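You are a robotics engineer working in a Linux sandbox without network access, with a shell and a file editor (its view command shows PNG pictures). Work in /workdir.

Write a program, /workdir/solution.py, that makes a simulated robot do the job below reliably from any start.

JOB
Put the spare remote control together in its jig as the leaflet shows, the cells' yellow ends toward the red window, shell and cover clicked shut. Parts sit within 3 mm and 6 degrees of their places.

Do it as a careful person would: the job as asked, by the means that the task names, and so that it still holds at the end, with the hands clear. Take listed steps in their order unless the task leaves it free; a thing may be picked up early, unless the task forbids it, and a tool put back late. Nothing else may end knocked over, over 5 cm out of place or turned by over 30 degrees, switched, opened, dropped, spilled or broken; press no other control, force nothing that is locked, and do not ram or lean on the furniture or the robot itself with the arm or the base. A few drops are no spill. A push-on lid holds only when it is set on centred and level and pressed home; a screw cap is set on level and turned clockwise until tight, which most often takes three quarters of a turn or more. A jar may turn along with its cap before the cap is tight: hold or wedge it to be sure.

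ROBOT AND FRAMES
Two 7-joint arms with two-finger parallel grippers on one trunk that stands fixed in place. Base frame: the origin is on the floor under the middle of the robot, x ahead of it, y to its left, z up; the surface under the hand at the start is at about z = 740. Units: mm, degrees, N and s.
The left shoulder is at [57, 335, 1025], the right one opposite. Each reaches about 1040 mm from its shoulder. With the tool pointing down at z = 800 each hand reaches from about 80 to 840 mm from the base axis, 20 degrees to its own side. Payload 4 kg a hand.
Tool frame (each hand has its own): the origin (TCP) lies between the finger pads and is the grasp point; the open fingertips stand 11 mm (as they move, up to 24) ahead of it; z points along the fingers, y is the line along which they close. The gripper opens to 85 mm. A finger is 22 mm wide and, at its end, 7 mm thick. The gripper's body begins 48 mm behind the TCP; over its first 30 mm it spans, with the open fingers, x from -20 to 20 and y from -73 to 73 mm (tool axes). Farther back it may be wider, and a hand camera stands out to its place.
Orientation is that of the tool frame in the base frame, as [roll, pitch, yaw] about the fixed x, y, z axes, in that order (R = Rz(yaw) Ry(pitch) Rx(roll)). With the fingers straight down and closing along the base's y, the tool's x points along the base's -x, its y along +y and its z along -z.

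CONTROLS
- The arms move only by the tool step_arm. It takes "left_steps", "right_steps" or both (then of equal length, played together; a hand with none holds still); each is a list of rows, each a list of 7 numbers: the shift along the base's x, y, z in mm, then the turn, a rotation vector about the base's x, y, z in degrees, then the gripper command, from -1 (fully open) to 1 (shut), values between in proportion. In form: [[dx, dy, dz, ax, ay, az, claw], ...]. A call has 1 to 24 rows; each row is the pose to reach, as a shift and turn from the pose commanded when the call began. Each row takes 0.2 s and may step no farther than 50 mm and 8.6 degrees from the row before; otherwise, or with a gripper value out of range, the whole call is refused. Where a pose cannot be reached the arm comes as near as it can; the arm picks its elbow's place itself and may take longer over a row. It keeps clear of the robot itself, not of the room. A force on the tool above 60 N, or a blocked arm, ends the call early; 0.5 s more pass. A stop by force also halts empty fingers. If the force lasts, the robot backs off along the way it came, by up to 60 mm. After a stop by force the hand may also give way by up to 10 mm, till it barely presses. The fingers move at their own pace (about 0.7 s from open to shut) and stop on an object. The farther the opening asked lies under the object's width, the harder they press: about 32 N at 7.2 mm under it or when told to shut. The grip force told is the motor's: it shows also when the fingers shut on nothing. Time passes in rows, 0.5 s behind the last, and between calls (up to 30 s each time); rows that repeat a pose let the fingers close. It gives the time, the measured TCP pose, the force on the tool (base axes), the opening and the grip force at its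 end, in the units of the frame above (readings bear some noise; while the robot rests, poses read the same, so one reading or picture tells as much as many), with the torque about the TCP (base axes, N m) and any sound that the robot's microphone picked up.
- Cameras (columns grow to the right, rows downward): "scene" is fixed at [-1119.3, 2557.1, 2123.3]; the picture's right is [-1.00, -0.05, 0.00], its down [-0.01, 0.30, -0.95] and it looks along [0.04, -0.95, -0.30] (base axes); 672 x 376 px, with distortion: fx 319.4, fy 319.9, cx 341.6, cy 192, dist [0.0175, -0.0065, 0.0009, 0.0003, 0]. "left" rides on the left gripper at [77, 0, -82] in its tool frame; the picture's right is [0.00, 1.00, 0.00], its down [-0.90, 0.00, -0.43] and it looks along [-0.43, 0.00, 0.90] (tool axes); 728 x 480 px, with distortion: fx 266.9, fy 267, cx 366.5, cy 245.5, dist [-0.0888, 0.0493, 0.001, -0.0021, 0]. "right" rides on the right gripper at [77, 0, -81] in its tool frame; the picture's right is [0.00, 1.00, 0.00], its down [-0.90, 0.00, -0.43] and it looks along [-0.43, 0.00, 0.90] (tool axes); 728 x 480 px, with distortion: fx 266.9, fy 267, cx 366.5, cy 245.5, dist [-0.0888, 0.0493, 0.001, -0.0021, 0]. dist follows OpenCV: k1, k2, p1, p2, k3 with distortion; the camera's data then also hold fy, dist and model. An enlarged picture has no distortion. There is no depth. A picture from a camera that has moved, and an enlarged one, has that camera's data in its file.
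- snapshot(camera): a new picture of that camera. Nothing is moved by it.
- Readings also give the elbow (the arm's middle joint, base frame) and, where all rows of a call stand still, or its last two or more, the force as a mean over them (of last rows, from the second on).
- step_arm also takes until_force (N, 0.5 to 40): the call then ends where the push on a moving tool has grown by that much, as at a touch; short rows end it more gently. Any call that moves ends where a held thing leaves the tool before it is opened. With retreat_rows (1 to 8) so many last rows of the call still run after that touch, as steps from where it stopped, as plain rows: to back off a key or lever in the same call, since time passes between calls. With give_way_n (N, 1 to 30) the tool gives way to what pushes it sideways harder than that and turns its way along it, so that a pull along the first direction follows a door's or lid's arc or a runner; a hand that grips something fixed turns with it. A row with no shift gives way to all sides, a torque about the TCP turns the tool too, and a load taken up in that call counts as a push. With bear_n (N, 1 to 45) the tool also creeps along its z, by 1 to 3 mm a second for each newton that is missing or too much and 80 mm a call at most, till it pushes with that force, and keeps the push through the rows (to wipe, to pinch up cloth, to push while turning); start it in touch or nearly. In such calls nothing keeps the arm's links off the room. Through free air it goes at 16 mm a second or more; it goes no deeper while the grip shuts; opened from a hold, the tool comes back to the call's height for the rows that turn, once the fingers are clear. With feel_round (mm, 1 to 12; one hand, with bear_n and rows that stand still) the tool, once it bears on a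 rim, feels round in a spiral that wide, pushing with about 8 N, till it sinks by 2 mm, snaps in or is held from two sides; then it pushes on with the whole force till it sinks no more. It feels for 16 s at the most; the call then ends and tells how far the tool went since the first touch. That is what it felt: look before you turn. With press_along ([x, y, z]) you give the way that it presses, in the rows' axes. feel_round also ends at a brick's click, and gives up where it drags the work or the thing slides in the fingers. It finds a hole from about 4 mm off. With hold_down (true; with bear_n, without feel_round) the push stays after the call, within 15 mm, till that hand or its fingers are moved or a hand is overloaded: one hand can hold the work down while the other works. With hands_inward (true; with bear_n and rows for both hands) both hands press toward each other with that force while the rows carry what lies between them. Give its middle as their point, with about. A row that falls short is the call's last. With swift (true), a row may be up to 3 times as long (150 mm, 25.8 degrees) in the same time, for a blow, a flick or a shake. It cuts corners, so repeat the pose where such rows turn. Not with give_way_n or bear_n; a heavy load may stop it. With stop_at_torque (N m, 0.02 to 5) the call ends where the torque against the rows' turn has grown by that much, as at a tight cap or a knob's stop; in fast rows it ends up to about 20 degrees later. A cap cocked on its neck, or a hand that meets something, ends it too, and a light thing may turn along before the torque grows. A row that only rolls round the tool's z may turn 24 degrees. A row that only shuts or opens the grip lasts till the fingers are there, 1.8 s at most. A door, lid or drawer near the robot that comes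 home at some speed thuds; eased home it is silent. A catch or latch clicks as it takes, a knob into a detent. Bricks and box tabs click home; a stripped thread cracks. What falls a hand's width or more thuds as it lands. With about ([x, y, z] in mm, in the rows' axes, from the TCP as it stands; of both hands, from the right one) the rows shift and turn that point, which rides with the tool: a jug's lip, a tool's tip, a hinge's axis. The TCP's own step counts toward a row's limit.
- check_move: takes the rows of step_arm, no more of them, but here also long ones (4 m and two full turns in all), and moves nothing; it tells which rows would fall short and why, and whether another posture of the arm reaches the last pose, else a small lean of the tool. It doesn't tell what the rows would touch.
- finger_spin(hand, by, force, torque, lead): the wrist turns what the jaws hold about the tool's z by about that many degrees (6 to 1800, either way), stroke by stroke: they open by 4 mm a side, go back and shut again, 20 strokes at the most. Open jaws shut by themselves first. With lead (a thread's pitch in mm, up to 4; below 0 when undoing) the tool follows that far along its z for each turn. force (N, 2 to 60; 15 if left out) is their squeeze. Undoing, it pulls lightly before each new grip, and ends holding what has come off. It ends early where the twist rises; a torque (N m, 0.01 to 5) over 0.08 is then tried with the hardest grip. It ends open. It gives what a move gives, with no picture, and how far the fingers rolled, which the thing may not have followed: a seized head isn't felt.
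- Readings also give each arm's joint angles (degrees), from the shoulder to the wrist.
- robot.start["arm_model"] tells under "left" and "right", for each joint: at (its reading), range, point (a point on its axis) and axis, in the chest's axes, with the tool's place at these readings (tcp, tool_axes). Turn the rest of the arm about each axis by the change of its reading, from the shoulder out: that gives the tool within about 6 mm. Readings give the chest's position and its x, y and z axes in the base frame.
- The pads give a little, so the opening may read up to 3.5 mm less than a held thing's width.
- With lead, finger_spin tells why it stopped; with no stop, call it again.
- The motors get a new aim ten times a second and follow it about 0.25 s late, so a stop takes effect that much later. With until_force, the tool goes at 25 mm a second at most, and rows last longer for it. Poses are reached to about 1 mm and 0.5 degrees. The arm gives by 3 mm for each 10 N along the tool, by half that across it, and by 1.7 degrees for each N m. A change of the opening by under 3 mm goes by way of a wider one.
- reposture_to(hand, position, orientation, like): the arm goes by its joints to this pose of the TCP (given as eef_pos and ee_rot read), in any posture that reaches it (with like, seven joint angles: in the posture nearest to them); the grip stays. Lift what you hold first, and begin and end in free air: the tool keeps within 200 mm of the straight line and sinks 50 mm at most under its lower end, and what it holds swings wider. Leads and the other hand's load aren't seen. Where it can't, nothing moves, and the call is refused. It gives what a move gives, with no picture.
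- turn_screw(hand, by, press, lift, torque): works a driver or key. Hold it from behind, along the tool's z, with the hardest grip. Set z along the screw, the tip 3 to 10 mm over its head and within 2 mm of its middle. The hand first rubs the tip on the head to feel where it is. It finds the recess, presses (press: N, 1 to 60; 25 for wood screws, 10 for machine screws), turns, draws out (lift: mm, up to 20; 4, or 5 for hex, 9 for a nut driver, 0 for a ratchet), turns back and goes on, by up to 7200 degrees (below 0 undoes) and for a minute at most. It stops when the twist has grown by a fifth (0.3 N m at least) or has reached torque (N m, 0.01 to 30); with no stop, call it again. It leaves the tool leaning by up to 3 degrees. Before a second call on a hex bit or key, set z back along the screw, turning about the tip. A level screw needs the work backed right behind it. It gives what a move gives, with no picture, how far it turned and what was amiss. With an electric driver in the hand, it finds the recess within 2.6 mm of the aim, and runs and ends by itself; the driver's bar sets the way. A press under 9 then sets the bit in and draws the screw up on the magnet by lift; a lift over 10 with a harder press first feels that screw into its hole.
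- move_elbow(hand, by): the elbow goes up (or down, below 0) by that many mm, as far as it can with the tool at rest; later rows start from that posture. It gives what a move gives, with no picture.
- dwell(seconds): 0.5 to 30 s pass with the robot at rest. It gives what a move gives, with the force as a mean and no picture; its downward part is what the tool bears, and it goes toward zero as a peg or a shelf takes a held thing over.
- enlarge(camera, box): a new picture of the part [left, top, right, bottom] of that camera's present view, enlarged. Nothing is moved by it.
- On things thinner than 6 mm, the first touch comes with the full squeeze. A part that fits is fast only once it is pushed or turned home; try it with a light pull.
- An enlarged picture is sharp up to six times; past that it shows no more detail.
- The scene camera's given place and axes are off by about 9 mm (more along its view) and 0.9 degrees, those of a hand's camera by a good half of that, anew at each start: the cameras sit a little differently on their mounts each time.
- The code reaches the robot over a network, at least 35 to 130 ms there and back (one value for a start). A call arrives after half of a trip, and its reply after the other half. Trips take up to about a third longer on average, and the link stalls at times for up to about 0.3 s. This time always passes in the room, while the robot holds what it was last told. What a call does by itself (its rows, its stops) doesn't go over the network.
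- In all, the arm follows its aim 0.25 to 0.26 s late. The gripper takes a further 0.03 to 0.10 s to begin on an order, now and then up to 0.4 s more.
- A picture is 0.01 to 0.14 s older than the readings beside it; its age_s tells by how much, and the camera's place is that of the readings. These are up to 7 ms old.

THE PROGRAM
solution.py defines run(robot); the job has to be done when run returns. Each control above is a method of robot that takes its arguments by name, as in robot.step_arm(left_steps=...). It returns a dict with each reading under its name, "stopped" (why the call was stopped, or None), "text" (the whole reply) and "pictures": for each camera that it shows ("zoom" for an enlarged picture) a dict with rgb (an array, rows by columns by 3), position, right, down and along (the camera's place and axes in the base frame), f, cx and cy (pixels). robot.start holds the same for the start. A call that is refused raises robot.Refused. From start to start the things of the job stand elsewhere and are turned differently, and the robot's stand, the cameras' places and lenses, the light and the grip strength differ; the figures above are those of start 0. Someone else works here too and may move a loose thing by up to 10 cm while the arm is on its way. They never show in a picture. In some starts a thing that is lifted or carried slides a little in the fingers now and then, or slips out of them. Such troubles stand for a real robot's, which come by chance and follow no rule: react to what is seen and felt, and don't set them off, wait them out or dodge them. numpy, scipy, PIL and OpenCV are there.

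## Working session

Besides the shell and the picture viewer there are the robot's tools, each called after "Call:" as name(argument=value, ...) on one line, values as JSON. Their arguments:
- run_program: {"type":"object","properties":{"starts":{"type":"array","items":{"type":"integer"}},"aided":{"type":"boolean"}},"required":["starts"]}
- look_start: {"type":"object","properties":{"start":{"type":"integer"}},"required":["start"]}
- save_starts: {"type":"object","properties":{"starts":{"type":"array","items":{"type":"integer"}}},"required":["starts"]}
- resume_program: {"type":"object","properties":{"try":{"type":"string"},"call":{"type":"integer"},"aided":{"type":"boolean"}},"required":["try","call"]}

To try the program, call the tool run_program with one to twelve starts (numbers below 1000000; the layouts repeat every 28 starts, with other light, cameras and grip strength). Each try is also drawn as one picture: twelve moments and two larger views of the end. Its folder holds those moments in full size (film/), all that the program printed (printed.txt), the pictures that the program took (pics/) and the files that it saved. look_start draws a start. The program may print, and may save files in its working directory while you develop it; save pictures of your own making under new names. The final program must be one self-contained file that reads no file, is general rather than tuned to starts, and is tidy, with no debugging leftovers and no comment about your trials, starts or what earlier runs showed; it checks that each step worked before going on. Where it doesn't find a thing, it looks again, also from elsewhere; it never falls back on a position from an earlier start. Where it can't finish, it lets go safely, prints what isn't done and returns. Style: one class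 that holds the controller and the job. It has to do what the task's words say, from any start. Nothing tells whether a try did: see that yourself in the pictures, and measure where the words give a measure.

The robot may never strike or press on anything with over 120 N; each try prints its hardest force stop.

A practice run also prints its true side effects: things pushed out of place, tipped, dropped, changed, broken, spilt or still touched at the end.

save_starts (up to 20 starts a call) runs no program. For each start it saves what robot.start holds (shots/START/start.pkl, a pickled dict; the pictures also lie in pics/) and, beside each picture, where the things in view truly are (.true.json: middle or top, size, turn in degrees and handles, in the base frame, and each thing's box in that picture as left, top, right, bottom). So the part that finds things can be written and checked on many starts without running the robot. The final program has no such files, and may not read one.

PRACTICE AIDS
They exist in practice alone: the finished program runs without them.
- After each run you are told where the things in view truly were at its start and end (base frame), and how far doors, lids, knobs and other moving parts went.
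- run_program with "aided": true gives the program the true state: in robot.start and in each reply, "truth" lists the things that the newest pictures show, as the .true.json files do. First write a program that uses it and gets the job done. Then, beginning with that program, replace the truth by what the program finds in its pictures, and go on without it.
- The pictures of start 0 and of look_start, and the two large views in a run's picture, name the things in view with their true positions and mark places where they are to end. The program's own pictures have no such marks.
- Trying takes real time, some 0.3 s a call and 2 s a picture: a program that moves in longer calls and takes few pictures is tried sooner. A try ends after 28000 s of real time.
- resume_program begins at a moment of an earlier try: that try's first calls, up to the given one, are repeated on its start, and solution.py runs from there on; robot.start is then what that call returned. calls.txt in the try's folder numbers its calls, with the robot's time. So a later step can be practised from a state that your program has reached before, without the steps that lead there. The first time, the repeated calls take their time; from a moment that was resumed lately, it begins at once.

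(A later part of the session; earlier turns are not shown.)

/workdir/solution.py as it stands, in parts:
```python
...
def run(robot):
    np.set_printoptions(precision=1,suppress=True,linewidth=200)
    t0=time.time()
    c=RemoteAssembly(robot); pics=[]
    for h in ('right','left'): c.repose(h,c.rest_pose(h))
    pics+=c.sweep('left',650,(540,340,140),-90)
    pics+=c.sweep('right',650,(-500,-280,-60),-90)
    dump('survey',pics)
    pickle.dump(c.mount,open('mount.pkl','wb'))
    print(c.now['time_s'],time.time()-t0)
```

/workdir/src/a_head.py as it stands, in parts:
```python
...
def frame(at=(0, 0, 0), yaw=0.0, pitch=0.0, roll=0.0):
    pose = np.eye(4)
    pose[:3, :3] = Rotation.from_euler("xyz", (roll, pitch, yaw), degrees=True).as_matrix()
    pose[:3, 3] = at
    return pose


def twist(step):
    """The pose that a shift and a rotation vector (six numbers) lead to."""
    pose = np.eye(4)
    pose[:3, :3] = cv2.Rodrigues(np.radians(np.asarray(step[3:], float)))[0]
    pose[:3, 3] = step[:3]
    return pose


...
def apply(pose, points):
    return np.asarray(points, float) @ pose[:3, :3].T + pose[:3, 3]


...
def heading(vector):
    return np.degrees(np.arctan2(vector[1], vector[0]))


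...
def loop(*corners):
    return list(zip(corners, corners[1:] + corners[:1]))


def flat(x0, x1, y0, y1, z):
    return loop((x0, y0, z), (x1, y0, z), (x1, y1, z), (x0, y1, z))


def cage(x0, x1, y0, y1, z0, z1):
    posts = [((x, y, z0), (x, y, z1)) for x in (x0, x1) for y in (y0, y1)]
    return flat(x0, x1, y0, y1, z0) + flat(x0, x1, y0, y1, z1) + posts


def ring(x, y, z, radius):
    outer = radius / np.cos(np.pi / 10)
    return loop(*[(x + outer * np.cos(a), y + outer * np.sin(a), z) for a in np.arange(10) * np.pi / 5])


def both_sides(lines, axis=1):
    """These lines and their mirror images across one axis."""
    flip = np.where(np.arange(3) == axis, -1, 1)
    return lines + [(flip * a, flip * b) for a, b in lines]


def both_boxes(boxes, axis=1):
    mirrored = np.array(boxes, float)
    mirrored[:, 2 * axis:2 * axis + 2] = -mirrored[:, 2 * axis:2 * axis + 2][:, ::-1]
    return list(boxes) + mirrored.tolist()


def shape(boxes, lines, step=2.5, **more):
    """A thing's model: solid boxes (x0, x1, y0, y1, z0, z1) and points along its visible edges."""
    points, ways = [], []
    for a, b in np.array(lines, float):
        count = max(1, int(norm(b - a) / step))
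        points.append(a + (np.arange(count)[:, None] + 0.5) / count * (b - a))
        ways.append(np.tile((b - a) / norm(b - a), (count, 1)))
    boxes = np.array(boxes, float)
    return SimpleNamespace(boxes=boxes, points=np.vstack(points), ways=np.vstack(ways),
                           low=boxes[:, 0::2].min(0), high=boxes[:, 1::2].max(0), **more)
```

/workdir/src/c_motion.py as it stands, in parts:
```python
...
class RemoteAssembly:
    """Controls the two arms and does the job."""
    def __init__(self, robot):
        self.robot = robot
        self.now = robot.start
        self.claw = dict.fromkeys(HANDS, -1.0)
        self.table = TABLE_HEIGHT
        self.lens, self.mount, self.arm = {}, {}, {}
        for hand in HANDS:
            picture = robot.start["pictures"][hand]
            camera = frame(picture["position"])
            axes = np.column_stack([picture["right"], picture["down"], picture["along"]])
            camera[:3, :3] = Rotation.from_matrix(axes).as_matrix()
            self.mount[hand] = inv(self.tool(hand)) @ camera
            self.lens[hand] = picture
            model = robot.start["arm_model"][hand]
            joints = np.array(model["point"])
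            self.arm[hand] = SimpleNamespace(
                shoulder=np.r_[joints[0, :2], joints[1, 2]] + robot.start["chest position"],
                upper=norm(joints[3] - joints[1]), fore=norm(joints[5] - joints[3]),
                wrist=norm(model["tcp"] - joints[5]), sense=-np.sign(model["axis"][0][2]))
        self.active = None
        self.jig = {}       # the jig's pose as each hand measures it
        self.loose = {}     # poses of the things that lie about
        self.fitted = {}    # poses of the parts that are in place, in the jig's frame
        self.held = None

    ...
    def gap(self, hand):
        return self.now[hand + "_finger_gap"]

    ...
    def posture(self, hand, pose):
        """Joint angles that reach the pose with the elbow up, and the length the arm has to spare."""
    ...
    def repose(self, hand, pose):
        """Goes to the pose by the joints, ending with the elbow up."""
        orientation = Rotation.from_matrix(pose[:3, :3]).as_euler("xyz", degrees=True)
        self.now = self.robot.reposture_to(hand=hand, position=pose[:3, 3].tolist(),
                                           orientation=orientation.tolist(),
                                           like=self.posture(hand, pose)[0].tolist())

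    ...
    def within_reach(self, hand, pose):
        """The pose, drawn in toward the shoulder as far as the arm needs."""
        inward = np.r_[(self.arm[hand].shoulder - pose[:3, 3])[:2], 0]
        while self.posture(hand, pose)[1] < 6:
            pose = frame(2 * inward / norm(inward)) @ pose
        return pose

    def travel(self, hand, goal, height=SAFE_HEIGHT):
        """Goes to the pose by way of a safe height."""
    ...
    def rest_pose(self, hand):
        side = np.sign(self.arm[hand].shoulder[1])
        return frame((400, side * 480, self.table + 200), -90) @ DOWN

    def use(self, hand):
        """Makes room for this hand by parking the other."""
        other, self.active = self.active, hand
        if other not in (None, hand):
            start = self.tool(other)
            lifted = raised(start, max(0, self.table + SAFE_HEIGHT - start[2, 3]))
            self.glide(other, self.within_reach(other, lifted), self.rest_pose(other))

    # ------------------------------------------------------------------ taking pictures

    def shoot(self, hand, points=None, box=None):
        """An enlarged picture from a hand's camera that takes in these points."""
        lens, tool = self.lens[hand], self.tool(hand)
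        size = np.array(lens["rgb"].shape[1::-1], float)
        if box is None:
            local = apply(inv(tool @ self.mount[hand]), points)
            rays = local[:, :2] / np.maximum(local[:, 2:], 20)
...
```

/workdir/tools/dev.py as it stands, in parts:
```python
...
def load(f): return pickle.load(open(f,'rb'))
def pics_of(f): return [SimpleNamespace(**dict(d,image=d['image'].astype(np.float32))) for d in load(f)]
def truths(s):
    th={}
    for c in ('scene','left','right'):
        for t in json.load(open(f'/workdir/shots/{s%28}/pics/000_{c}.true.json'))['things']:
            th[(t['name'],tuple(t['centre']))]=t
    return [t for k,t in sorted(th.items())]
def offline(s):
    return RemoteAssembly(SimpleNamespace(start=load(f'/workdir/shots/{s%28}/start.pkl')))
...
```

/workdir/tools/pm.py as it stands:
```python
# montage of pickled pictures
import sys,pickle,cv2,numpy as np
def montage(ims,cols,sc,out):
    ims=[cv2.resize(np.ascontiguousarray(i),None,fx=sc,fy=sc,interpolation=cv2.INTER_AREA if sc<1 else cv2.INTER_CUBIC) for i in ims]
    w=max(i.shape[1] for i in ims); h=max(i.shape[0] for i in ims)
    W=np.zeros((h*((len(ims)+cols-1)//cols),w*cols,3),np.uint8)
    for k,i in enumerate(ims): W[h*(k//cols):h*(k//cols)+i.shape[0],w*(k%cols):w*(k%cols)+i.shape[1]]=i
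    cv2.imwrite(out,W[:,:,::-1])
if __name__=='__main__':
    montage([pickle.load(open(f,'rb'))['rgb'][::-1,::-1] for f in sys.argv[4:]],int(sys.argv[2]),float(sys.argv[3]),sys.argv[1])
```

```bash
cd /workdir; python3 - <<'EOF'
s=open('src/a_head.py').read()
s=s[:s.index('def shape(')]
s+='''def corners_of(boxes):
    return np.array([[(x, y, z) for x in box[:2] for y in box[2:4] for z in box[4:]] for box in boxes])


def spread(x0, x1, y0, y1, z0, z1=None, step=7.0):
    """Points that fill a box, or a level rectangle."""
    spans = ((x0, x1), (y0, y1), (z0, z0 if z1 is None else z1))
    axes = [np.linspace(low, high, int(np.ceil((high - low) / step)) + 1) for low, high in spans]
    return np.stack(np.meshgrid(*axes), -1).reshape(-1, 3)


def along(lines, step):
    """Points along these lines, and the lines' directions there."""
    points, ways = [], []
    for a, b in np.array(lines, float):
        count = max(1, int(norm(b - a) / step))
        points.append(a + (np.arange(count)[:, None] + 0.5) / count * (b - a))
        ways.append(np.tile((b - a) / norm(b - a), (count, 1)))
    return np.vstack(points), np.vstack(ways)


def outline(colour, x0, x1, y0, y1, z, weight=1.0):
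    """Patches that tell of a rectangle in this colour with other colours round it."""
    step = (x1 - x0 + y1 - y0) / 12
    inner, outer = [np.vstack([along(flat(x0 - by, x1 + by, y0 - by, y1 + by, z), step)[0] for by in margins])
                    for margins in ((-1, -min(5, 0.4 * (x1 - x0))), (1.5, 5))]
    return [(colour, weight, inner), (colour, -weight, outer)]


def crossed(boxes, points, eye, margin=0.0, beyond=False):
    """Whether a box lies between each point and the eye, or also beyond the point."""
    rays = (eye - points)[:, None]
    rays = np.where(abs(rays) < 1e-9, 1e-9, rays)
    first = (boxes[:, 0::2] - margin - points[:, None]) / rays
    second = (boxes[:, 1::2] + margin - points[:, None]) / rays
    enter, leave = np.minimum(first, second).max(2), np.maximum(first, second).min(2)
    return ((enter < leave) & (enter < 1) & ((leave > 0) | beyond)).any(1)


def shape(boxes, lines, patches, **more):
    """A thing's model: solid boxes (x0, x1, y0, y1, z0, z1), visible edges and coloured patches.

    A patch is a colour, a weight and points. The first one is what the search begins with.
    """
    boxes = np.array(boxes, float)
    points, ways = along(lines, 2.5)
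    low, high = boxes[:, 0::2].min(0), boxes[:, 1::2].max(0)
    more = dict(lines=lines, turns=(0, 180), round=False, level=False, base=3.0) | more
    return SimpleNamespace(boxes=boxes, points=points, ways=ways, low=low, high=high, middle=(low + high) / 2,
                           corners=corners_of([np.c_[low, high].ravel()])[0],
                           patches=[(c, w, np.array(p, float)) for c, w, p in patches], **more)


'''
open('src/a_head.py','w').write(s)
EOF
cat > src/b_data.py <<'EOF'
HANDS = ("left", "right")
UP = np.array([0.0, 0.0, 1.0])
DOWN = frame(pitch=180)     # the tool pointing down, with its camera on the -x side
TABLE_HEIGHT = 740.0        # roughly; it is measured by touch
SAFE_HEIGHT = 95.0          # of an empty hand's TCP over the table

# Each colour's range of log(R / B) and of log(R * B / G^2).
COLOURS = {
    "wood": (0.33, 1.0, -0.3, 0.3), "grey": (-0.45, 0.15, -0.3, 0.3), "blue": (-9, -0.55, -0.9, 0.5),
    "green": (-1.0, 0.35, -9, -0.42), "yellow": (0.55, 9, -9, -0.35), "red": (-0.4, 9, 0.4, 9),
}

POST_LINES = (
    loop((74.2, 29.5, 30), (74.2, 34.5, 30), (99, 34.5, 30), (99, 17, 30), (94, 17, 30), (94, 29.5, 30))
    + loop((74.2, 26.6, 12), (74.2, 34.5, 12), (99, 34.5, 12), (99, 17, 12), (91, 17, 12))[:-1]
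    + [((x, y, 12), (x, y, top)) for x, y, top in
       ((74.2, 26.6, 27), (74.2, 34.5, 30), (99, 34.5, 30), (99, 17, 30), (91, 17, 27))])
JIG = shape(
    [(-118, 118, -50, 50, 0, 12)] + both_boxes([(-90, 90, 21.2, 26.4, 12, 16)] + both_boxes(
        [(74.2, 99, 26.6, 34.5, 12, 27), (74.2, 99, 29.5, 34.5, 27, 30),
         (91, 99, 17, 26.6, 12, 27), (94, 99, 17, 29.5, 27, 30)], 0)),
    both_sides(both_sides(POST_LINES, 0) + [((-72, y, 16), (72, y, 16)) for y in (21.2, 26.4)])
    + loop((48, -35.3, 12), (48, -48.2, 12), (69, -41.7, 12)),
    [("yellow", 0.4, [(51, -39, 12), (51, -45, 12), (56, -42, 12), (62, -42, 12)])]
    + outline("grey", -118, 118, -50, 50, 11, 0.6), turns=(0,), level=True, base=0.0)

KEYPAD_MAT = shape([(-120, 120, -125, 125, 0, 5)], flat(-120, 120, -125, 125, 5),
                   outline("blue", -120, 120, -125, 125, 5), turns=(0, 90, 180, 270), level=True, base=0.0)
BATTERY_MAT = KEYPAD_MAT

KEYS = [(x, y) for x in (-46, -28, -10, 8, 26, 46) for y in (-14, 0, 14) if (x, y) != (46, 0)]
FRONT_SHELL = shape(
    [(-90, 90, -26, 26, 0, 2.3), (-90, -87.8, -26, 26, 0, 7.3), (79.8, 90, -26, 26, 0, 7.3)]
    + both_boxes([(-90, 90, 23.5, 26, 0, 7.3)]),
    cage(-90, 90, -26, 26, 0, 7.3) + flat(-87.8, 79.8, -23.5, 23.5, 2.3) + flat(82, 87.8, -15.8, 15.8, 7.3)
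    + [line for x, y in KEYS for line in ring(x + 16, y, 2.3, 4.2)],
    outline("grey", -90, 90, -26, 26, 7) + [("grey", -0.3, [(x + 16, y, 2) for x, y in KEYS[9:]]),
                                            ("grey", 0.3, [(-x - 16, y, 2) for x, y in KEYS[9:]])], base=13.0)

KEYPAD = shape(
    [(-58, 57, -21.5, 21.5, 6, 7.3)] + [(x - 3, x + 3, y - 3, y + 3, 0, 6) for x, y in KEYS],
    flat(-58, 57, -21.5, 21.5, 7.3) + [line for x, y in KEYS for line in ring(x, y, 7.5, 2.3)],
    outline("grey", -58, 57, -21.5, 21.5, 7.3)
    + [("light", 0.2, [(46, 0, 7.3)]), ("light", -0.2, [(-46, 0, 7.3)])], base=13.0)

BOARD = shape(
    [(-82.5, 82.5, -22.5, 22.5, 0, 1.6), (-7.6, 7.6, -5.8, 5.8, 1.6, 13.6)],
    flat(-82.5, 82.5, -22.5, 22.5, 1.6) + cage(-7.6, 7.6, -5.8, 5.8, 1.6, 13.6) + flat(27, 45, -3.8, 3.8, 3),
    outline("green", -82.5, 82.5, -22.5, 22.5, 1.6)
    + [("green", -0.2, spread(30, 42, 0, 0, 3)), ("green", 0.2, spread(-42, -30, 0, 0, 1.6))], base=10.0)

WINDOW = shape([(-2.4, 2.4, -15, 15, 0, 21)], cage(-2.4, 2.4, -15, 15, 0, 21),
               [("red", 1, spread(0, 0, -14, 14, 2, 20))]
               + [("red", -0.5, outline("red", -2.4, 2.4, -15, 15, z)[1][2]) for z in (0, 21)], turns=(0,), base=5.0)

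BACK_SHELL = shape(
    [(-32, 90, -26, 26, 0, 19.3), (-90, -32, -26, 26, 0, 2), (-90, -87.8, -23.2, 23.2, 0, 16.5),
     (-81, -35.5, -1.1, 1.1, 0, 8.8)] + both_boxes([(-90, -32, 17.5, 26, 0, 12.3)]),
    flat(-30, 90, -26, 26, 19.3) + flat(-90, 90, -26, 26, 0) + flat(-5.3, 45, -15.2, 15.2, 19.4)
    + both_sides([((-88, 26, 12.3), (-32, 26, 12.3)), ((90, 26, 0), (90, 26, 19.3))])
    + [((-90, -23, 16.5), (-90, 23, 16.5))],
    outline("grey", -90, 90, -26, 26, 14, 0.8)
    + [("light", weight, points) for _, weight, points in outline("light", -5.3, 45, -15.2, 15.2, 19.3, 0.2)])

SPRING = shape(
    [(-2.5, -1.7, -15.5, 15.5, 0, 13.5)] + both_boxes([(-1.7, 0.3, 5.3, 12.3, 3.5, 10.5)]),
    cage(-2.5, -1.7, -15.5, 15.5, 0, 13.5),
    [("odd", 0.7, [(x, side * y, 7) for x, y in ((-1, 6), (-1, 8.8), (-1, 11.6), (1, 8.8)) for side in (-1, 1)]),
     ("odd", 0.3, spread(-2.1, -2.1, -15, 15, 13.3, step=4)),
     ("odd", -1, outline("odd", -3.5, 4, -16.5, 16.5, 7)[1][2])])

CELL = shape(
    [(-24.5, 24.2, -7, 7, -7, 7)],
    both_sides([((-24, 7, 0), (24, 7, 0))])
    + [((x, 7 * np.cos(a), 7 * np.sin(a)), (x, 7 * np.cos(a + 0.4), 7 * np.sin(a + 0.4)))
       for x in (-24.5, 9.8, 24.2) for a in np.arange(0.17, 2.6, 0.4)],
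    [("yellow", 0.5, spread(11, 23, -5.5, 5.5, 0, step=4)), ("green", 0.5, spread(-23, 8, -5.5, 5.5, 0, step=4)),
     ("yellow", -0.5, outline("yellow", 8, 25.5, -7, 7, 0)[1][2]),
     ("green", -0.5, outline("green", -24.5, 12, -7, 7, 0)[1][2])], turns=(0,), round=True, base=9.0)

COVER = shape(
    [(-30, 30, -26, 26, 5, 7)] + both_boxes([(-30, 30, 24, 26, 0, 7)]),
    flat(-30, 30, -26, 26, 7) + both_sides([((-30, 26, 0), (30, 26, 0))])
    + [((x, y, 0), (x, y, 7)) for x in (-30, 30) for y in (-26, 26)],
    outline("grey", -30, 30, -26, 26, 6), turns=(0, 90))

LEAFLET = shape(
    [(-210, 210, y, 193, 0, 1.45 * y + 30) for y in range(0, 180, 12)], flat(-210, 210, 0, 193, 0),
    [("grey", 1, spread(-205, 205, 4, 4, 4, step=15)),
     ("grey", -0.7, spread(-205, 205, -12, -5, 0, step=30)),
     ("grey", -0.3, np.vstack([spread(x, x, 5, 25, 0) for x in (-222, -216, 216, 222)]))],
    turns=(0,), level=True, base=0.0)

# In the order in which they are sought: what is found is blanked out for those that follow.
MODELS = {
    "jig": JIG, "leaflet": LEAFLET, "back shell": BACK_SHELL, "front shell": FRONT_SHELL, "keypad": KEYPAD,
    "board": BOARD, "cover": COVER, "first cell": CELL, "second cell": CELL, "window": WINDOW, "spring": SPRING,
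    "keypad mat": KEYPAD_MAT, "battery mat": BATTERY_MAT,
}


EOF
python3 - <<'EOF'
s=open('/workdir/src/c_motion.py').read()
i=s.index('    # ------------------------------------------------------------------ taking pictures')
s=s[:i]
s=s.replace('''        side = np.sign(self.arm[hand].shoulder[1])
        return frame((400, side * 480, self.table + 200), -90) @ DOWN
''','''        x, y, _ = self.arm[hand].shoulder
        return frame((x + 300, max(1.35 * y, self.bench_end + 120), self.table + 200), -90) @ DOWN
''')
s=s.replace('''        self.active = None
''','''        self.active = None
        self.bench_end = np.inf     # how far to the right the bench is known to go; a wall may follow
''')
open('/workdir/src/c_motion.py','w').write(s)
EOF
cat > src/d_see.py <<'EOF'
    # ------------------------------------------------------------------ seeing

    def shoot(self, hand, points=None, box=(0, 0, 1, 1)):
        """An enlarged picture from a hand's camera that takes in these points, or this share of its view."""
        lens, tool = self.lens[hand], self.tool(hand)
        size = np.array(lens["rgb"].shape[1::-1], float)
        box = np.tile(size, 2) * box
        if points is not None:
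            local = apply(inv(tool @ self.mount[hand]), points)
            rays = local[:, :2] / np.maximum(local[:, 2:], 20)
            pixels = np.clip(rays * lens["f"] + (lens["cx"], lens["cy"]), 0, size)
            half = size * np.clip((np.ptp(pixels, axis=0) / size).max(), 1 / 6, 0.8) / 2
            middle = np.clip((pixels.min(0) + pixels.max(0)) / 2, half, size - half)
            box = np.r_[middle - half, middle + half]
        zoom = self.robot.enlarge(camera=hand, box=box.tolist())["pictures"]["zoom"]
        return SimpleNamespace(hand=hand, tool=tool, gap=self.gap(hand), f=zoom["f"], maps={},
                               centre=np.array([zoom["cx"], zoom["cy"]]),
                               image=cv2.GaussianBlur(zoom["rgb"].astype(np.float32), (0, 0), 0.8))

    def camera(self, picture):
        return picture.tool @ self.mount[picture.hand]

    def project(self, picture, points, camera=None):
        local = apply(inv(self.camera(picture) if camera is None else camera), points)
        return local[..., :2] / np.maximum(local[..., 2:], 5) * picture.f + picture.centre

    def unproject(self, picture, pixels, height):
        camera = self.camera(picture)
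        rays = np.c_[(pixels - picture.centre) / picture.f, np.ones(len(pixels))] @ camera[:3, :3].T
        return camera[:3, 3] + rays * (height - camera[2, 3]) / np.minimum(rays[:, 2:], -0.05)

    def covered(self, picture, pose, boxes, margin=0.0):
        """The part of a picture that these boxes cover."""
        mask = np.zeros(picture.image.shape[:2], np.uint8)
        for corners in corners_of(np.array(boxes) + np.tile((-margin, margin), 3)):
            pixels = self.project(picture, apply(pose, corners))
            cv2.fillConvexPoly(mask, cv2.convexHull(np.clip(pixels, -2e4, 2e4).astype(np.int32)), 1)
        return mask > 0

    def finger_boxes(self, gap):
        inner, tip = gap / 2, self.tip(gap)
        return np.array(both_boxes([(-11, 11, inner, inner + 7, tip - 37.5, tip),
                                    (-8, 8, inner, inner + 13, tip - 45, tip - 8),
                                    (-20, 20, min(inner, 10), inner + 31, -75, tip - 40)]))

    def colour(self, picture, name):
        """A map of how far each pixel has this colour."""
        if name not in picture.maps:
            logs = np.log(picture.image + 2)
            warmth, pink = logs[..., 0] - logs[..., 2], logs[..., 0] + logs[..., 2] - 2 * logs[..., 1]
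            if name == "open":
                shade = ~self.covered(picture, picture.tool, self.finger_boxes(picture.gap), 2.5)
                shade[[0, -1]] = shade[:, [0, -1]] = False
            elif name == "light":
                shade = logs.mean(2)
            elif name == "odd":
                shade = self.oddness(picture, np.dstack([warmth, pink, logs.mean(2)]))
            else:
                low, high, least, most = COLOURS[name]
                inside = np.min([warmth - low, high - warmth, pink - least, most - pink], axis=0)
                shade = np.clip(0.5 + inside / 0.12, 0, 1)
            picture.maps[name] = shade.astype(np.float32)
        return picture.maps[name]

    def oddness(self, picture, shades):
        """How far each pixel differs from the wood or the mat round it."""
        scale = min(1, (self.camera(picture)[2, 3] - self.table) / picture.f)
        small = cv2.resize(shades, None, fx=scale, fy=scale, interpolation=cv2.INTER_AREA)
        usual = cv2.medianBlur(np.clip((small + (2, 2, -1.5)) * 60, 0, 255).astype(np.uint8), 19)
        usual = cv2.resize(usual / 60 - (2, 2, -1.5), shades.shape[1::-1])
        odd = norm((shades - usual) * (1, 1.5, 1), axis=2)
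        return np.clip(odd / 0.2 - 0.5, 0, 1) * (1 - self.colour(picture, "blue"))

    def facing(self, model, pose, eye):
        """The turn that makes a round thing's model face the eye."""
        _, y, z = apply(inv(pose), eye)
        return frame(roll=np.degrees(np.arctan2(-y, z)) if model.round else 0)

    def agreement(self, model, poses, pictures, blanks, close=False):
        """How well the colours in these pictures agree with each pose of a thing; about 1 at best.

        Close poses are much alike, so that it is known which of the thing's surroundings it covers.
        """
        score = np.zeros(len(poses))
        for colour, weight, points in model.patches:
            total, count = np.zeros(len(poses)), np.zeros(len(poses))
            for picture, blank in zip(pictures, blanks):
                eye, local = self.camera(picture)[:3, 3], points
                if close:
                    local = apply(self.facing(model, poses[0], eye), points)
                    if weight < 0 and len(points) > 20 and colour != "light" and not model.round:
                        local = local[~crossed(model.boxes, local, apply(inv(poses[0]), eye), 0.5, True)]
                places = local @ poses[:, :3, :3].transpose(0, 2, 1) + poses[:, None, :3, 3]
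                limit = np.array(blank.shape[::-1]) - 1
                x, y = np.clip(self.project(picture, places) + 0.5, 0, limit).astype(int).transpose(2, 0, 1)
                seen = self.colour(picture, "open")[y, x] * ~blank[y, x]
                total += (self.colour(picture, colour)[y, x] * seen).sum(1)
                count += seen.sum(1)
            if colour == "light":
                score += weight * np.where(count > 0, total / (count + 1e-9), -10 * weight)
            else:
                missing = np.maximum(0, (0.8 if weight > 0 else 0.2) * len(points) - count)
                score += weight * (total + missing * (weight < 0)) / (count + missing)
        return score

    def polish(self, model, pose, pictures, blanks):
        """Improves a rough pose by trying out ever smaller changes."""
        random = np.random.default_rng(0)
        reach = 1 / norm(model.high - model.low)
        sizes = np.array([4, 4, 4, 3, 4, 3 + 250 * reach]) * (1, 1, *[not model.level] * 3, 1)
        sizes[2:5] *= 1 if len(pictures) > 1 else 0.3
        sizes[3] *= not model.round
        for _ in range(10):
            steps = random.normal(size=(120, 6)) * sizes
            steps[0] = 0
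            poses = np.array([pose @ twist(step) for step in steps])
            scores = self.agreement(model, poses, pictures, blanks, True)
            lean = np.degrees(np.arccos(np.minimum(poses[:, 2, 2], 1)))
            best = np.argsort(1e-4 * lean ** 2 - scores)[:12]
            pose = pose @ twist(steps[best].mean(0))
            sizes = 0.5 * sizes + 0.5 * np.sqrt((steps[best] ** 2).mean(0))
        return self.agreement(model, pose[None], pictures, blanks, True)[0], pose

    def search(self, name, pictures, others, near=None, radius=130.0, count=3):
        """The likeliest poses of a thing in these pictures, with their scores, the best first."""
        model = MODELS[name]
        colour, _, points = model.patches[0]
        size = norm(model.high - model.low)
        anchor = points.mean(0) if len(points) < 30 else points[0]
        turns = np.array([frame(yaw=yaw) @ frame(-anchor) for yaw in np.arange(0, 360, 10 if size < 100 else 5)])
        blanks, guesses = [], []
        for picture in pictures:
            blank = np.zeros(picture.image.shape[:2], bool)
            for other, pose in others.items():
                blank |= self.covered(picture, pose, MODELS[other].boxes, 1.5)
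            blanks.append(blank)
            rows, columns = np.nonzero(self.colour(picture, colour) * self.colour(picture, "open") * ~blank > 0.5)
            seeds = self.unproject(picture, np.c_[columns, rows], self.table + model.base + anchor[2])
            seeds = seeds[norm(seeds - self.camera(picture)[:3, 3], axis=1) < 520]
            if near is not None:
                seeds = seeds[norm(seeds[:, :2] - near[:2], axis=1) < radius + norm(anchor)]
            cells = np.round(seeds[:, :2] / (2 + size / 35)) @ (1, 1e4)
            seeds = seeds[np.unique(cells, return_index=True)[1]]
            if not len(seeds):
                continue
            poses = np.tile(turns, (len(seeds), 1, 1))
            poses[:, :3, 3] += np.repeat(seeds, len(turns), axis=0)
            for stride, keep in ((6, 400), (1, 40)):
                sparse = SimpleNamespace(patches=[(c, w, p[::stride + 1] if stride > 1 and len(p) > 20 else p)
                                                  for c, w, p in model.patches])
                scores = self.agreement(sparse, poses, [picture], [blank])
                best = np.argsort(-scores)[:keep]
                poses, scores = poses[best], scores[best]
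            guesses += zip(scores, poses)
        chosen = []
        for _, pose in sorted(guesses, key=lambda guess: -guess[0]):
            if len(chosen) < count and all(norm(pose[:2, 3] - other[:2, 3]) > 15 or pose[:3, 0] @ other[:3, 0] < 0.5
                                           for other in chosen):
                chosen.append(pose)
        found = [self.polish(model, pose, pictures, blanks) for pose in chosen]
        return sorted(found, key=lambda find: -find[0])

    def edges_in_view(self, model, pose, picture, camera, covers):
        """The model's edge points that the picture shows, where they should be, and their directions there."""
        turn = self.facing(model, pose, camera[:3, 3])
        local, ways = apply(turn, model.points), model.ways @ turn[:3, :3].T
        points = apply(pose, local)
        pixels = self.project(picture, points, camera)
        seen = ((pixels > 4) & (pixels < np.array(picture.image.shape[1::-1]) - 5)).all(1)
        solids = [(picture.tool, self.finger_boxes(picture.gap), 1.0)] + [(p, b, -0.25) for p, b in covers]
        for place, boxes, margin in solids + [(pose, model.boxes, -0.25)] * (not model.round):
            seen &= ~crossed(boxes, apply(inv(place), points), apply(inv(place), camera[:3, 3]), margin)
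        ways = self.project(picture, apply(pose, local + 0.1 * ways), camera) - pixels
        return local[seen], pixels[seen], ways[seen] / (norm(ways[seen], axis=1, keepdims=True) + 1e-9)

    @staticmethod
    def find_edges(picture, pixels, ways, reach):
        """Seeks an edge across each direction. Gives the normals, the places found and their weights."""
        normals = ways[:, ::-1] * (1, -1)
        steps = np.arange(-int(2 * reach) - 4, int(2 * reach) + 5) / 2
        lines = (pixels[:, None] + steps[:, None] * normals[:, None]).astype(np.float32)
        shades = np.mean([cv2.remap(picture.image, lines + (aside * ways[:, None]).astype(np.float32), None,
                                    cv2.INTER_LINEAR, borderMode=cv2.BORDER_REPLICATE) for aside in (-2, 0, 2)], 0)
        slope = norm(shades[:, 4:] - shades[:, :-4], axis=2) / (shades.mean((1, 2))[:, None] + 25)
        before, at, after, steps = slope[:, :-2], slope[:, 1:-1], slope[:, 2:], steps[3:-3]
        merit = ((at > before) & (at >= after)) * np.minimum(at, 0.35) * np.exp(-(steps / reach) ** 2)
        best = np.arange(len(pixels)), merit.argmax(1)
        offset = steps[best[1]] + (before - after)[best] / (4 * np.minimum((before - 2 * at + after)[best], -1e-9))
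        weights = np.clip((at[best] - 0.03) / 0.12, 0, 1) * (merit[best] > 0)
        return normals, pixels + normals * np.where(weights > 0, offset, 0)[:, None], weights

    def fit(self, model, pose, pictures, doubt=(5,) * 6, mount_doubt=(1e-4,) * 6, covers=(),
            reaches=(10, 7, 5, 4, 3, 2.5, 2)):
        """Fits a thing's edges to the pictures, and the camera's mount as far as that is in doubt."""
        change, stiffness = np.zeros(12), 1 / np.r_[doubt, mount_doubt] ** 2

        def misses(change):
            place, shift = pose @ twist(change[:6]), twist(change[6:])
            return np.concatenate([((self.project(picture, apply(place, local), self.camera(picture) @ shift)
                                     - found) * normals).sum(1) for picture, local, normals, found, _ in marks])

        for reach in reaches:
            marks = []
            for picture in pictures:
                camera = self.camera(picture) @ twist(change[6:])
                local, pixels, ways = self.edges_in_view(model, pose @ twist(change[:6]), picture, camera, covers)
                if len(local):
                    marks.append((picture, local, *self.find_edges(picture, pixels, ways, reach)))
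            if not marks:
                return SimpleNamespace(pose=pose, mount=np.eye(4), quality=0.0)
            strength, miss, step = np.concatenate([mark[4] for mark in marks]), misses(change), np.zeros(12)
            slopes = np.column_stack([(misses(change + 0.01 * unit) - miss) / 0.01 for unit in np.eye(12)])
            for _ in range(5):
                weighted = slopes.T * strength / (4 + (8 * (miss + slopes @ step) / reach) ** 2)
                step = -np.linalg.solve(weighted @ slopes + np.diag(stiffness), weighted @ miss + stiffness * change)
            change += step
        return SimpleNamespace(pose=pose @ twist(change[:6]), mount=twist(change[6:]),
                               quality=np.mean(strength * (abs(misses(change)) < 1.2)))

EOF
cat > src/e_look.py <<'EOF'
    # ------------------------------------------------------------------ looking about

    def note_bench(self, picture):
        """Notes how far to the right this picture shows the bench."""
        tool = picture.tool[:3, 3]
        for y in np.arange(tool[1] - 500, tool[1], 5):
            pixels = self.project(picture, spread(tool[0] - 100, tool[0] + 150, y, y, self.table))
            x, row = np.clip(pixels, 0, np.array(picture.image.shape[1::-1]) - 1).astype(int).T
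            if np.mean(self.colour(picture, "wood")[row, x] * self.colour(picture, "open")[row, x]) > 0.3:
                self.bench_end = min(self.bench_end, y)
                return

    def sweep(self, hand, x, ys, yaw):
        """Pictures of the bench from above."""
        pictures = []
        for y in ys:
            place = (x, max(y, self.bench_end + 150), self.table + 250)
            self.travel(hand, self.within_reach(hand, frame(place, yaw) @ DOWN))
            pictures.append(self.shoot(hand, box=(0.13, 0.03, 0.87, 0.77)))
            self.note_bench(pictures[-1])
        return pictures

    def obstacles(self, *but):
        """Poses and boxes of what the hands have to keep clear of."""
        room = np.array([(-2e3, 2e3, -2e3, 2e3, 0, self.table), (-2e3, 2e3, -2e3, self.bench_end - 15, 0, 3e3)])
        return [(np.eye(4), room)] + [(pose, MODELS[name].boxes) for name, pose in self.loose.items()
                                      if name not in but]

    @staticmethod
    def clearance(points, obstacles):
        """The least distance of these points from the obstacles, below zero if they enter one."""
        least = np.inf
        for pose, boxes in obstacles:
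            local = apply(inv(pose), points)
            if (np.maximum(boxes[:, 0::2].min(0) - local.max(0), local.min(0) - boxes[:, 1::2].max(0)) < least).all():
                beyond = np.maximum(boxes[:, 0::2] - local[:, None], local[:, None] - boxes[:, 1::2]).max(2)
                least = min(least, beyond.min())
        return least

    def hand_points(self, gap):
        """Points on the fingers, the gripper, its camera and the wrist."""
        boxes = [*self.finger_boxes(gap)[[2, 5]], (-45, 45, -45, 45, -300, -75), (45, 95, -25, 25, -120, -70)]
        return np.vstack([spread(*box, step=22) for box in boxes]
                         + [spread(*box, step=6) for box in self.finger_boxes(gap)[[0, 1, 3, 4]]])

    def views(self, hand, point, distance):
        """Tool poses from which the camera can look at a point, the most upright first."""
        out, obstacles = heading(point - self.arm[hand].shoulder), self.obstacles()
        body, poses = self.hand_points(self.gap(hand)), []
        for lean in (0, 10, 20, 30, 40):
            for turn in range(0, 360, 20):
                pose = frame(yaw=out, pitch=-lean) @ frame(yaw=turn) @ DOWN
                pose[:3, 3] = point - apply(pose @ self.mount[hand], (0, 0, distance))
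                if self.reaches(hand, pose) and self.clearance(apply(pose, body), obstacles) > 12:
                    poses.append(pose)
            if len(poses) >= 12:
                break
        return poses

    def spread_views(self, hand, point, distance, count, given=()):
        """So many views that differ most in direction from each other and from the given ones."""
        poses, chosen = self.views(hand, point, distance), list(given)
        for _ in range(min(count, len(poses))):
            def merit(pose):
                rays = [(other @ self.mount[hand])[:3, 2] for other in (pose, *chosen)]
                apart = min([norm(rays[0] - ray) for ray in rays[1:]], default=0)
                return min(apart, 0.6) - 0.5 * max(0, rays[0][2] + 0.85) - abs(
                    self.posture(hand, pose)[0][6] - self.now[hand + "_joint angles"][6]) / 2000
            chosen.append(max(poses, key=merit))
        turn = {id(pose): self.posture(hand, pose)[0][6] for pose in chosen}
        chosen = sorted(chosen[len(given):], key=lambda pose: turn[id(pose)])
        middle = np.mean(list(turn.values()))
        return chosen if self.now[hand + "_joint angles"][6] < middle else chosen[::-1]

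    def surround(self, model, pose, margin):
        return apply(pose, model.corners + margin * np.sign(model.corners - model.middle))

EOF
cat > src/dev0.py <<'EOF'


import pickle, time
def dump(name, pics):
    pickle.dump([dict(vars(p), maps={}, image=cv2.imencode('.png',np.clip(p.image+.5,0,255).astype(np.uint8))[1]) for p in pics], open(name+'.pkl','wb'))
NAMES={'remote jig':'jig','rubber keypad':'keypad','green circuit board':'board','red window':'window','spring contact':'spring','battery cell':'first cell','battery cover':'cover'}
def truth(r,d):
    cells=[]
    for t in r.get('truth',[]):
        n=NAMES.get(t['name'],t['name'])
        if 'leaflet' in n: n='leaflet'
        if n=='first cell' and n in d and norm(np.subtract(d[n]['centre'],t['centre']))>8: n='second cell'
        d[n]=t
    return d
def tpose(n,t):
    m=MODELS[n]; return frame(t['centre'],t['yaw'])@frame(-m.middle)
EOF
cat > src/dev1.py <<'EOF'
class Tap:
    def __init__(s,r): s.r=r; s.start=r.start; s.T=truth(r.start,{})
    def __getattr__(s,n):
        def f(**k):
            o=getattr(s.r,n)(**k); truth(o,s.T); return o
        return f
def run(robot):
    np.set_printoptions(precision=1,suppress=True,linewidth=200)
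    t0=time.time(); robot=Tap(robot)
    c=RemoteAssembly(robot); pics=[]
    pickle.dump(c.mount,open('mount.pkl','wb'))
    p=c.shoot('right'); c.note_bench(p); dump('first',[p]); e0=c.bench_end
    for h in ('right','left'): c.repose(h,c.rest_pose(h))
    pics+=c.sweep('left',650,(560,350,140),-90)
    pics+=c.sweep('right',650,(-460,-280,-100,60),-90)
    dump('survey',pics)
    T=dict(robot.T); pickle.dump(T,open('truth.pkl','wb'))
    c.loose={n:tpose(n,t) for n,t in T.items() if n in MODELS}
    print(e0,c.bench_end,T['jig']['centre'],[n for n in MODELS if n not in T])
    for h in ('right','left'):
        J=c.loose['jig']; pics=[]; c.use(h)
        for v in c.spread_views(h,apply(J,(0,0,15)),175,4)+c.spread_views(h,apply(J,(0,0,15)),280,2):
            c.travel(h,v); pics.append(c.shoot(h,c.surround(JIG,J,12)))
        dump('jig_'+h,pics)
        for n,P in c.loose.items():
            if n in('jig','leaflet') or ('mat' in n and P[0,3]>680): continue
            if min(HANDS,key=lambda k:norm(P[:3,3]-c.arm[k].shoulder))!=h: continue
            m=MODELS[n]; pics=[]
            for v in c.spread_views(h,apply(P,m.middle),240 if 'mat' in n else 160,3):
                c.travel(h,v); pics.append(c.shoot(h,c.surround(m,P,16)))
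            dump(n,pics)
    pickle.dump(robot.T,open('truth_end.pkl','wb'))
    print(c.now['time_s'],time.time()-t0)
EOF
cat > tools/mk.sh <<'EOF'
#!/bin/bash
cd /workdir; cat src/[a-h]_*.py "$@" > solution.py; python3 -m py_compile solution.py
EOF
tools/mk.sh src/dev0.py src/dev1.py
python3 - <<'EOF'
s=open('/workdir/tools/dev.py').read()
s=s.replace("image=d['image'].astype(np.float32))","maps={},image=(d['image'] if d['image'].ndim==3 else cv2.imdecode(d['image'],1)).astype(np.float32))")
s+='''
exec(open('/workdir/src/dev0.py').read())
def show(T): return f"{T[:3,3]} ypr {Rotation.from_matrix(T[:3,:3]).as_euler('ZYX',degrees=True)}"
'''
open('/workdir/tools/dev.py','w').write(s)
EOF
cat > tmp/a.py <<'EOF'
exec(open('tools/dev.py').read())
import time
for s in (2,3,5,8,12):
    c=offline(s); c.mount=load(f'runs/010_start{s}/mount.pkl'); P=pics_of(f'runs/010_start{s}/survey.pkl')
    T=truth({'truth':truths(s)},{})
    for p in P: c.note_bench(p)
    print(s,c.bench_end,T['jig']['centre'])
    found={}
    for n in MODELS:
        t0=time.time(); r=c.search(n,P,found if 'mat' not in n else {k:v for k,v in found.items() if 'mat' in k})
        found[n]=r[0][1]
        print(f'{n:12s}',np.round([x[0] for x in r],2),show(r[0][1]), (tpose(n,T[n])[:3,3],T[n]['yaw']) if n in T else '', '%.1f'%(time.time()-t0))
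    c.loose=found
    t0=time.time(); print([len(c.views(h,found['jig'][:3,3],175)) for h in HANDS],time.time()-t0)
    if s==3: break
EOF
python3 tmp/a.py
```

```text
2 -625.4 [630.0, 0.0, 755.0]
jig          [0.73 0.41 0.39] [633.79   5.2  740.  ] ypr [-88.91   0.     0.  ] (array([630.,   0., 740.]), -90.0) 0.3
leaflet      [0.98 0.97 0.33] [832.22  23.7  740.  ] ypr [-90.15   0.     0.  ]  0.5
back shell   [0.81 0.8  0.78] [583.68 272.29 739.41] ypr [94.97  0.41 -1.9 ] (array([ 781.  , -488.  ,  740.35]), 1.0) 1.0
front shell  [0.91 0.9  0.76] [ 787.68 -480.31  744.37] ypr [-179.44    2.47   -1.12] (array([584.  , 271.  , 753.35]), -85.0) 0.8
keypad       [1.   0.82 0.77] [666.2 264.3 751.7] ypr [-85.34  -1.28   1.02] (array([665.04, 262.5 , 753.35]), -85.0) 0.7
board        [0.97 0.87 0.66] [787.53 318.98 744.26] ypr [-178.76   -4.06   -5.13] (array([785. , 315. , 749.2]), -179.0) 0.3
cover        [1.   1.   0.83] [ 480.08 -255.53  742.19] ypr [178.59  -0.59  -3.73] (array([ 470. , -264. ,  740.5]), -1.0) 0.4
first cell   [0.96 0.93 0.48] [ 567.04 -368.44  750.03] ypr [9.62 0.82 0.01] (array([ 563.15, -375.97,  752.  ]), 10.0) 0.3
second cell  [0.93 0.48 0.36] [768.71 -85.29 757.19] ypr [-56.59  -1.36  -0.05] (array([768.08, -97.12, 747.  ]), -56.0) 0.3
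window       [1.   0.96 0.39] [ 598.4  -311.07  740.04] ypr [88.75  5.53  4.73] (array([ 595. , -315. ,  744.5]), -90.0) 0.2
spring       [0.98 0.59 0.56] [795.81 344.62 737.81] ypr [-91.06   0.1   -5.09] (array([ 546.66, -101.12,  740.25]), 53.0) 0.7
keypad mat   [0.79 0.6  0.5 ] [ 677.79 -273.75  740.  ] ypr [-90.07   0.     0.  ] (array([663. , 278. , 743.5]), -85.0) 0.3
battery mat  [0.67 0.53 0.5 ] [665.48 281.03 740.  ] ypr [94.91  0.    0.  ] (array([ 670. , -280. ,  750.5]), -90.0) 0.2
[15, 15] 0.07523250579833984
3 -584.7 [680.0, 50.0, 755.0]
jig          [0.48 0.43 0.3 ] [676.17  41.99 740.  ] ypr [-90.11   0.     0.  ] (array([680.,  50., 740.]), -90.0) 0.2
leaflet      [0.97 0.96 0.96] [883.28   8.93 740.  ] ypr [-88.13   0.     0.  ]  0.4
back shell   [0.97 0.8  0.79] [ 830.18 -298.85  748.33] ypr [141.09  -6.63   0.04] (array([ 821.  , -302.  ,  749.35]), 140.0) 0.7
front shell  [1.27 0.94 0.88] [611.65 311.87 764.15] ypr [-71.15  -0.79   0.79] (array([614.  , 312.  , 753.35]), -71.0) 0.6
keypad       [1.2  0.99 0.45] [691.71 321.57 764.95] ypr [-71.37  -0.89  -3.2 ] (array([695.16, 322.53, 753.35]), -71.0) 0.5
board        [1.2  1.19 0.73] [773.55 454.48 758.62] ypr [56.71  5.62 -4.27] (array([777. , 457. , 749.2]), 57.0) 0.3
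cover        [0.91 0.9  0.67] [ 660.77 -336.52  739.49] ypr [-166.14    2.32   -7.89] (array([ 651. , -339. ,  742.5]), 13.0) 0.3
first cell   [0.49 0.45 0.4 ] [584.24  37.69 757.33] ypr [112.43   6.37   0.06] (array([519.09,  65.12, 747.  ]), 55.0) 0.3
second cell  [0.47 0.45 0.42] [526.92  66.04 746.95] ypr [55.56  0.95 -0.06] (array([572.95,  37.14, 747.  ]), 111.0) 0.3
window       [0.98 0.98 0.2 ] [ 662.08 -266.25  743.57] ypr [91.68  3.3   1.13] (array([ 652. , -267. ,  744.5]), -90.0) 0.2
spring       [0.97 0.83 0.49] [513.31  71.38 732.77] ypr [146.1    1.47   0.26] (array([ 540.03, -183.39,  740.25]), -21.0) 0.7
keypad mat   [0.62 0.62 0.62] [688.36 332.51 740.  ] ypr [-71.58   0.     0.  ] (array([690. , 337. , 743.5]), -71.0) 0.3
battery mat  [0.62 0.38 0.37] [ 737.17 -229.45  740.  ] ypr [-88.55   0.     0.  ] (array([ 727. , -232. ,  750.5]), -90.0) 0.2
[15, 22] 0.09456682205200195
```

```bash
cd /workdir; sed -i "s/^    print(e0,c.bench_end/    c.loose['leaflet']=c.search('leaflet',pics,{})[0][1]\n&/" src/dev1.py; tools/mk.sh src/dev0.py src/dev1.py
```

```text
(no output)
```

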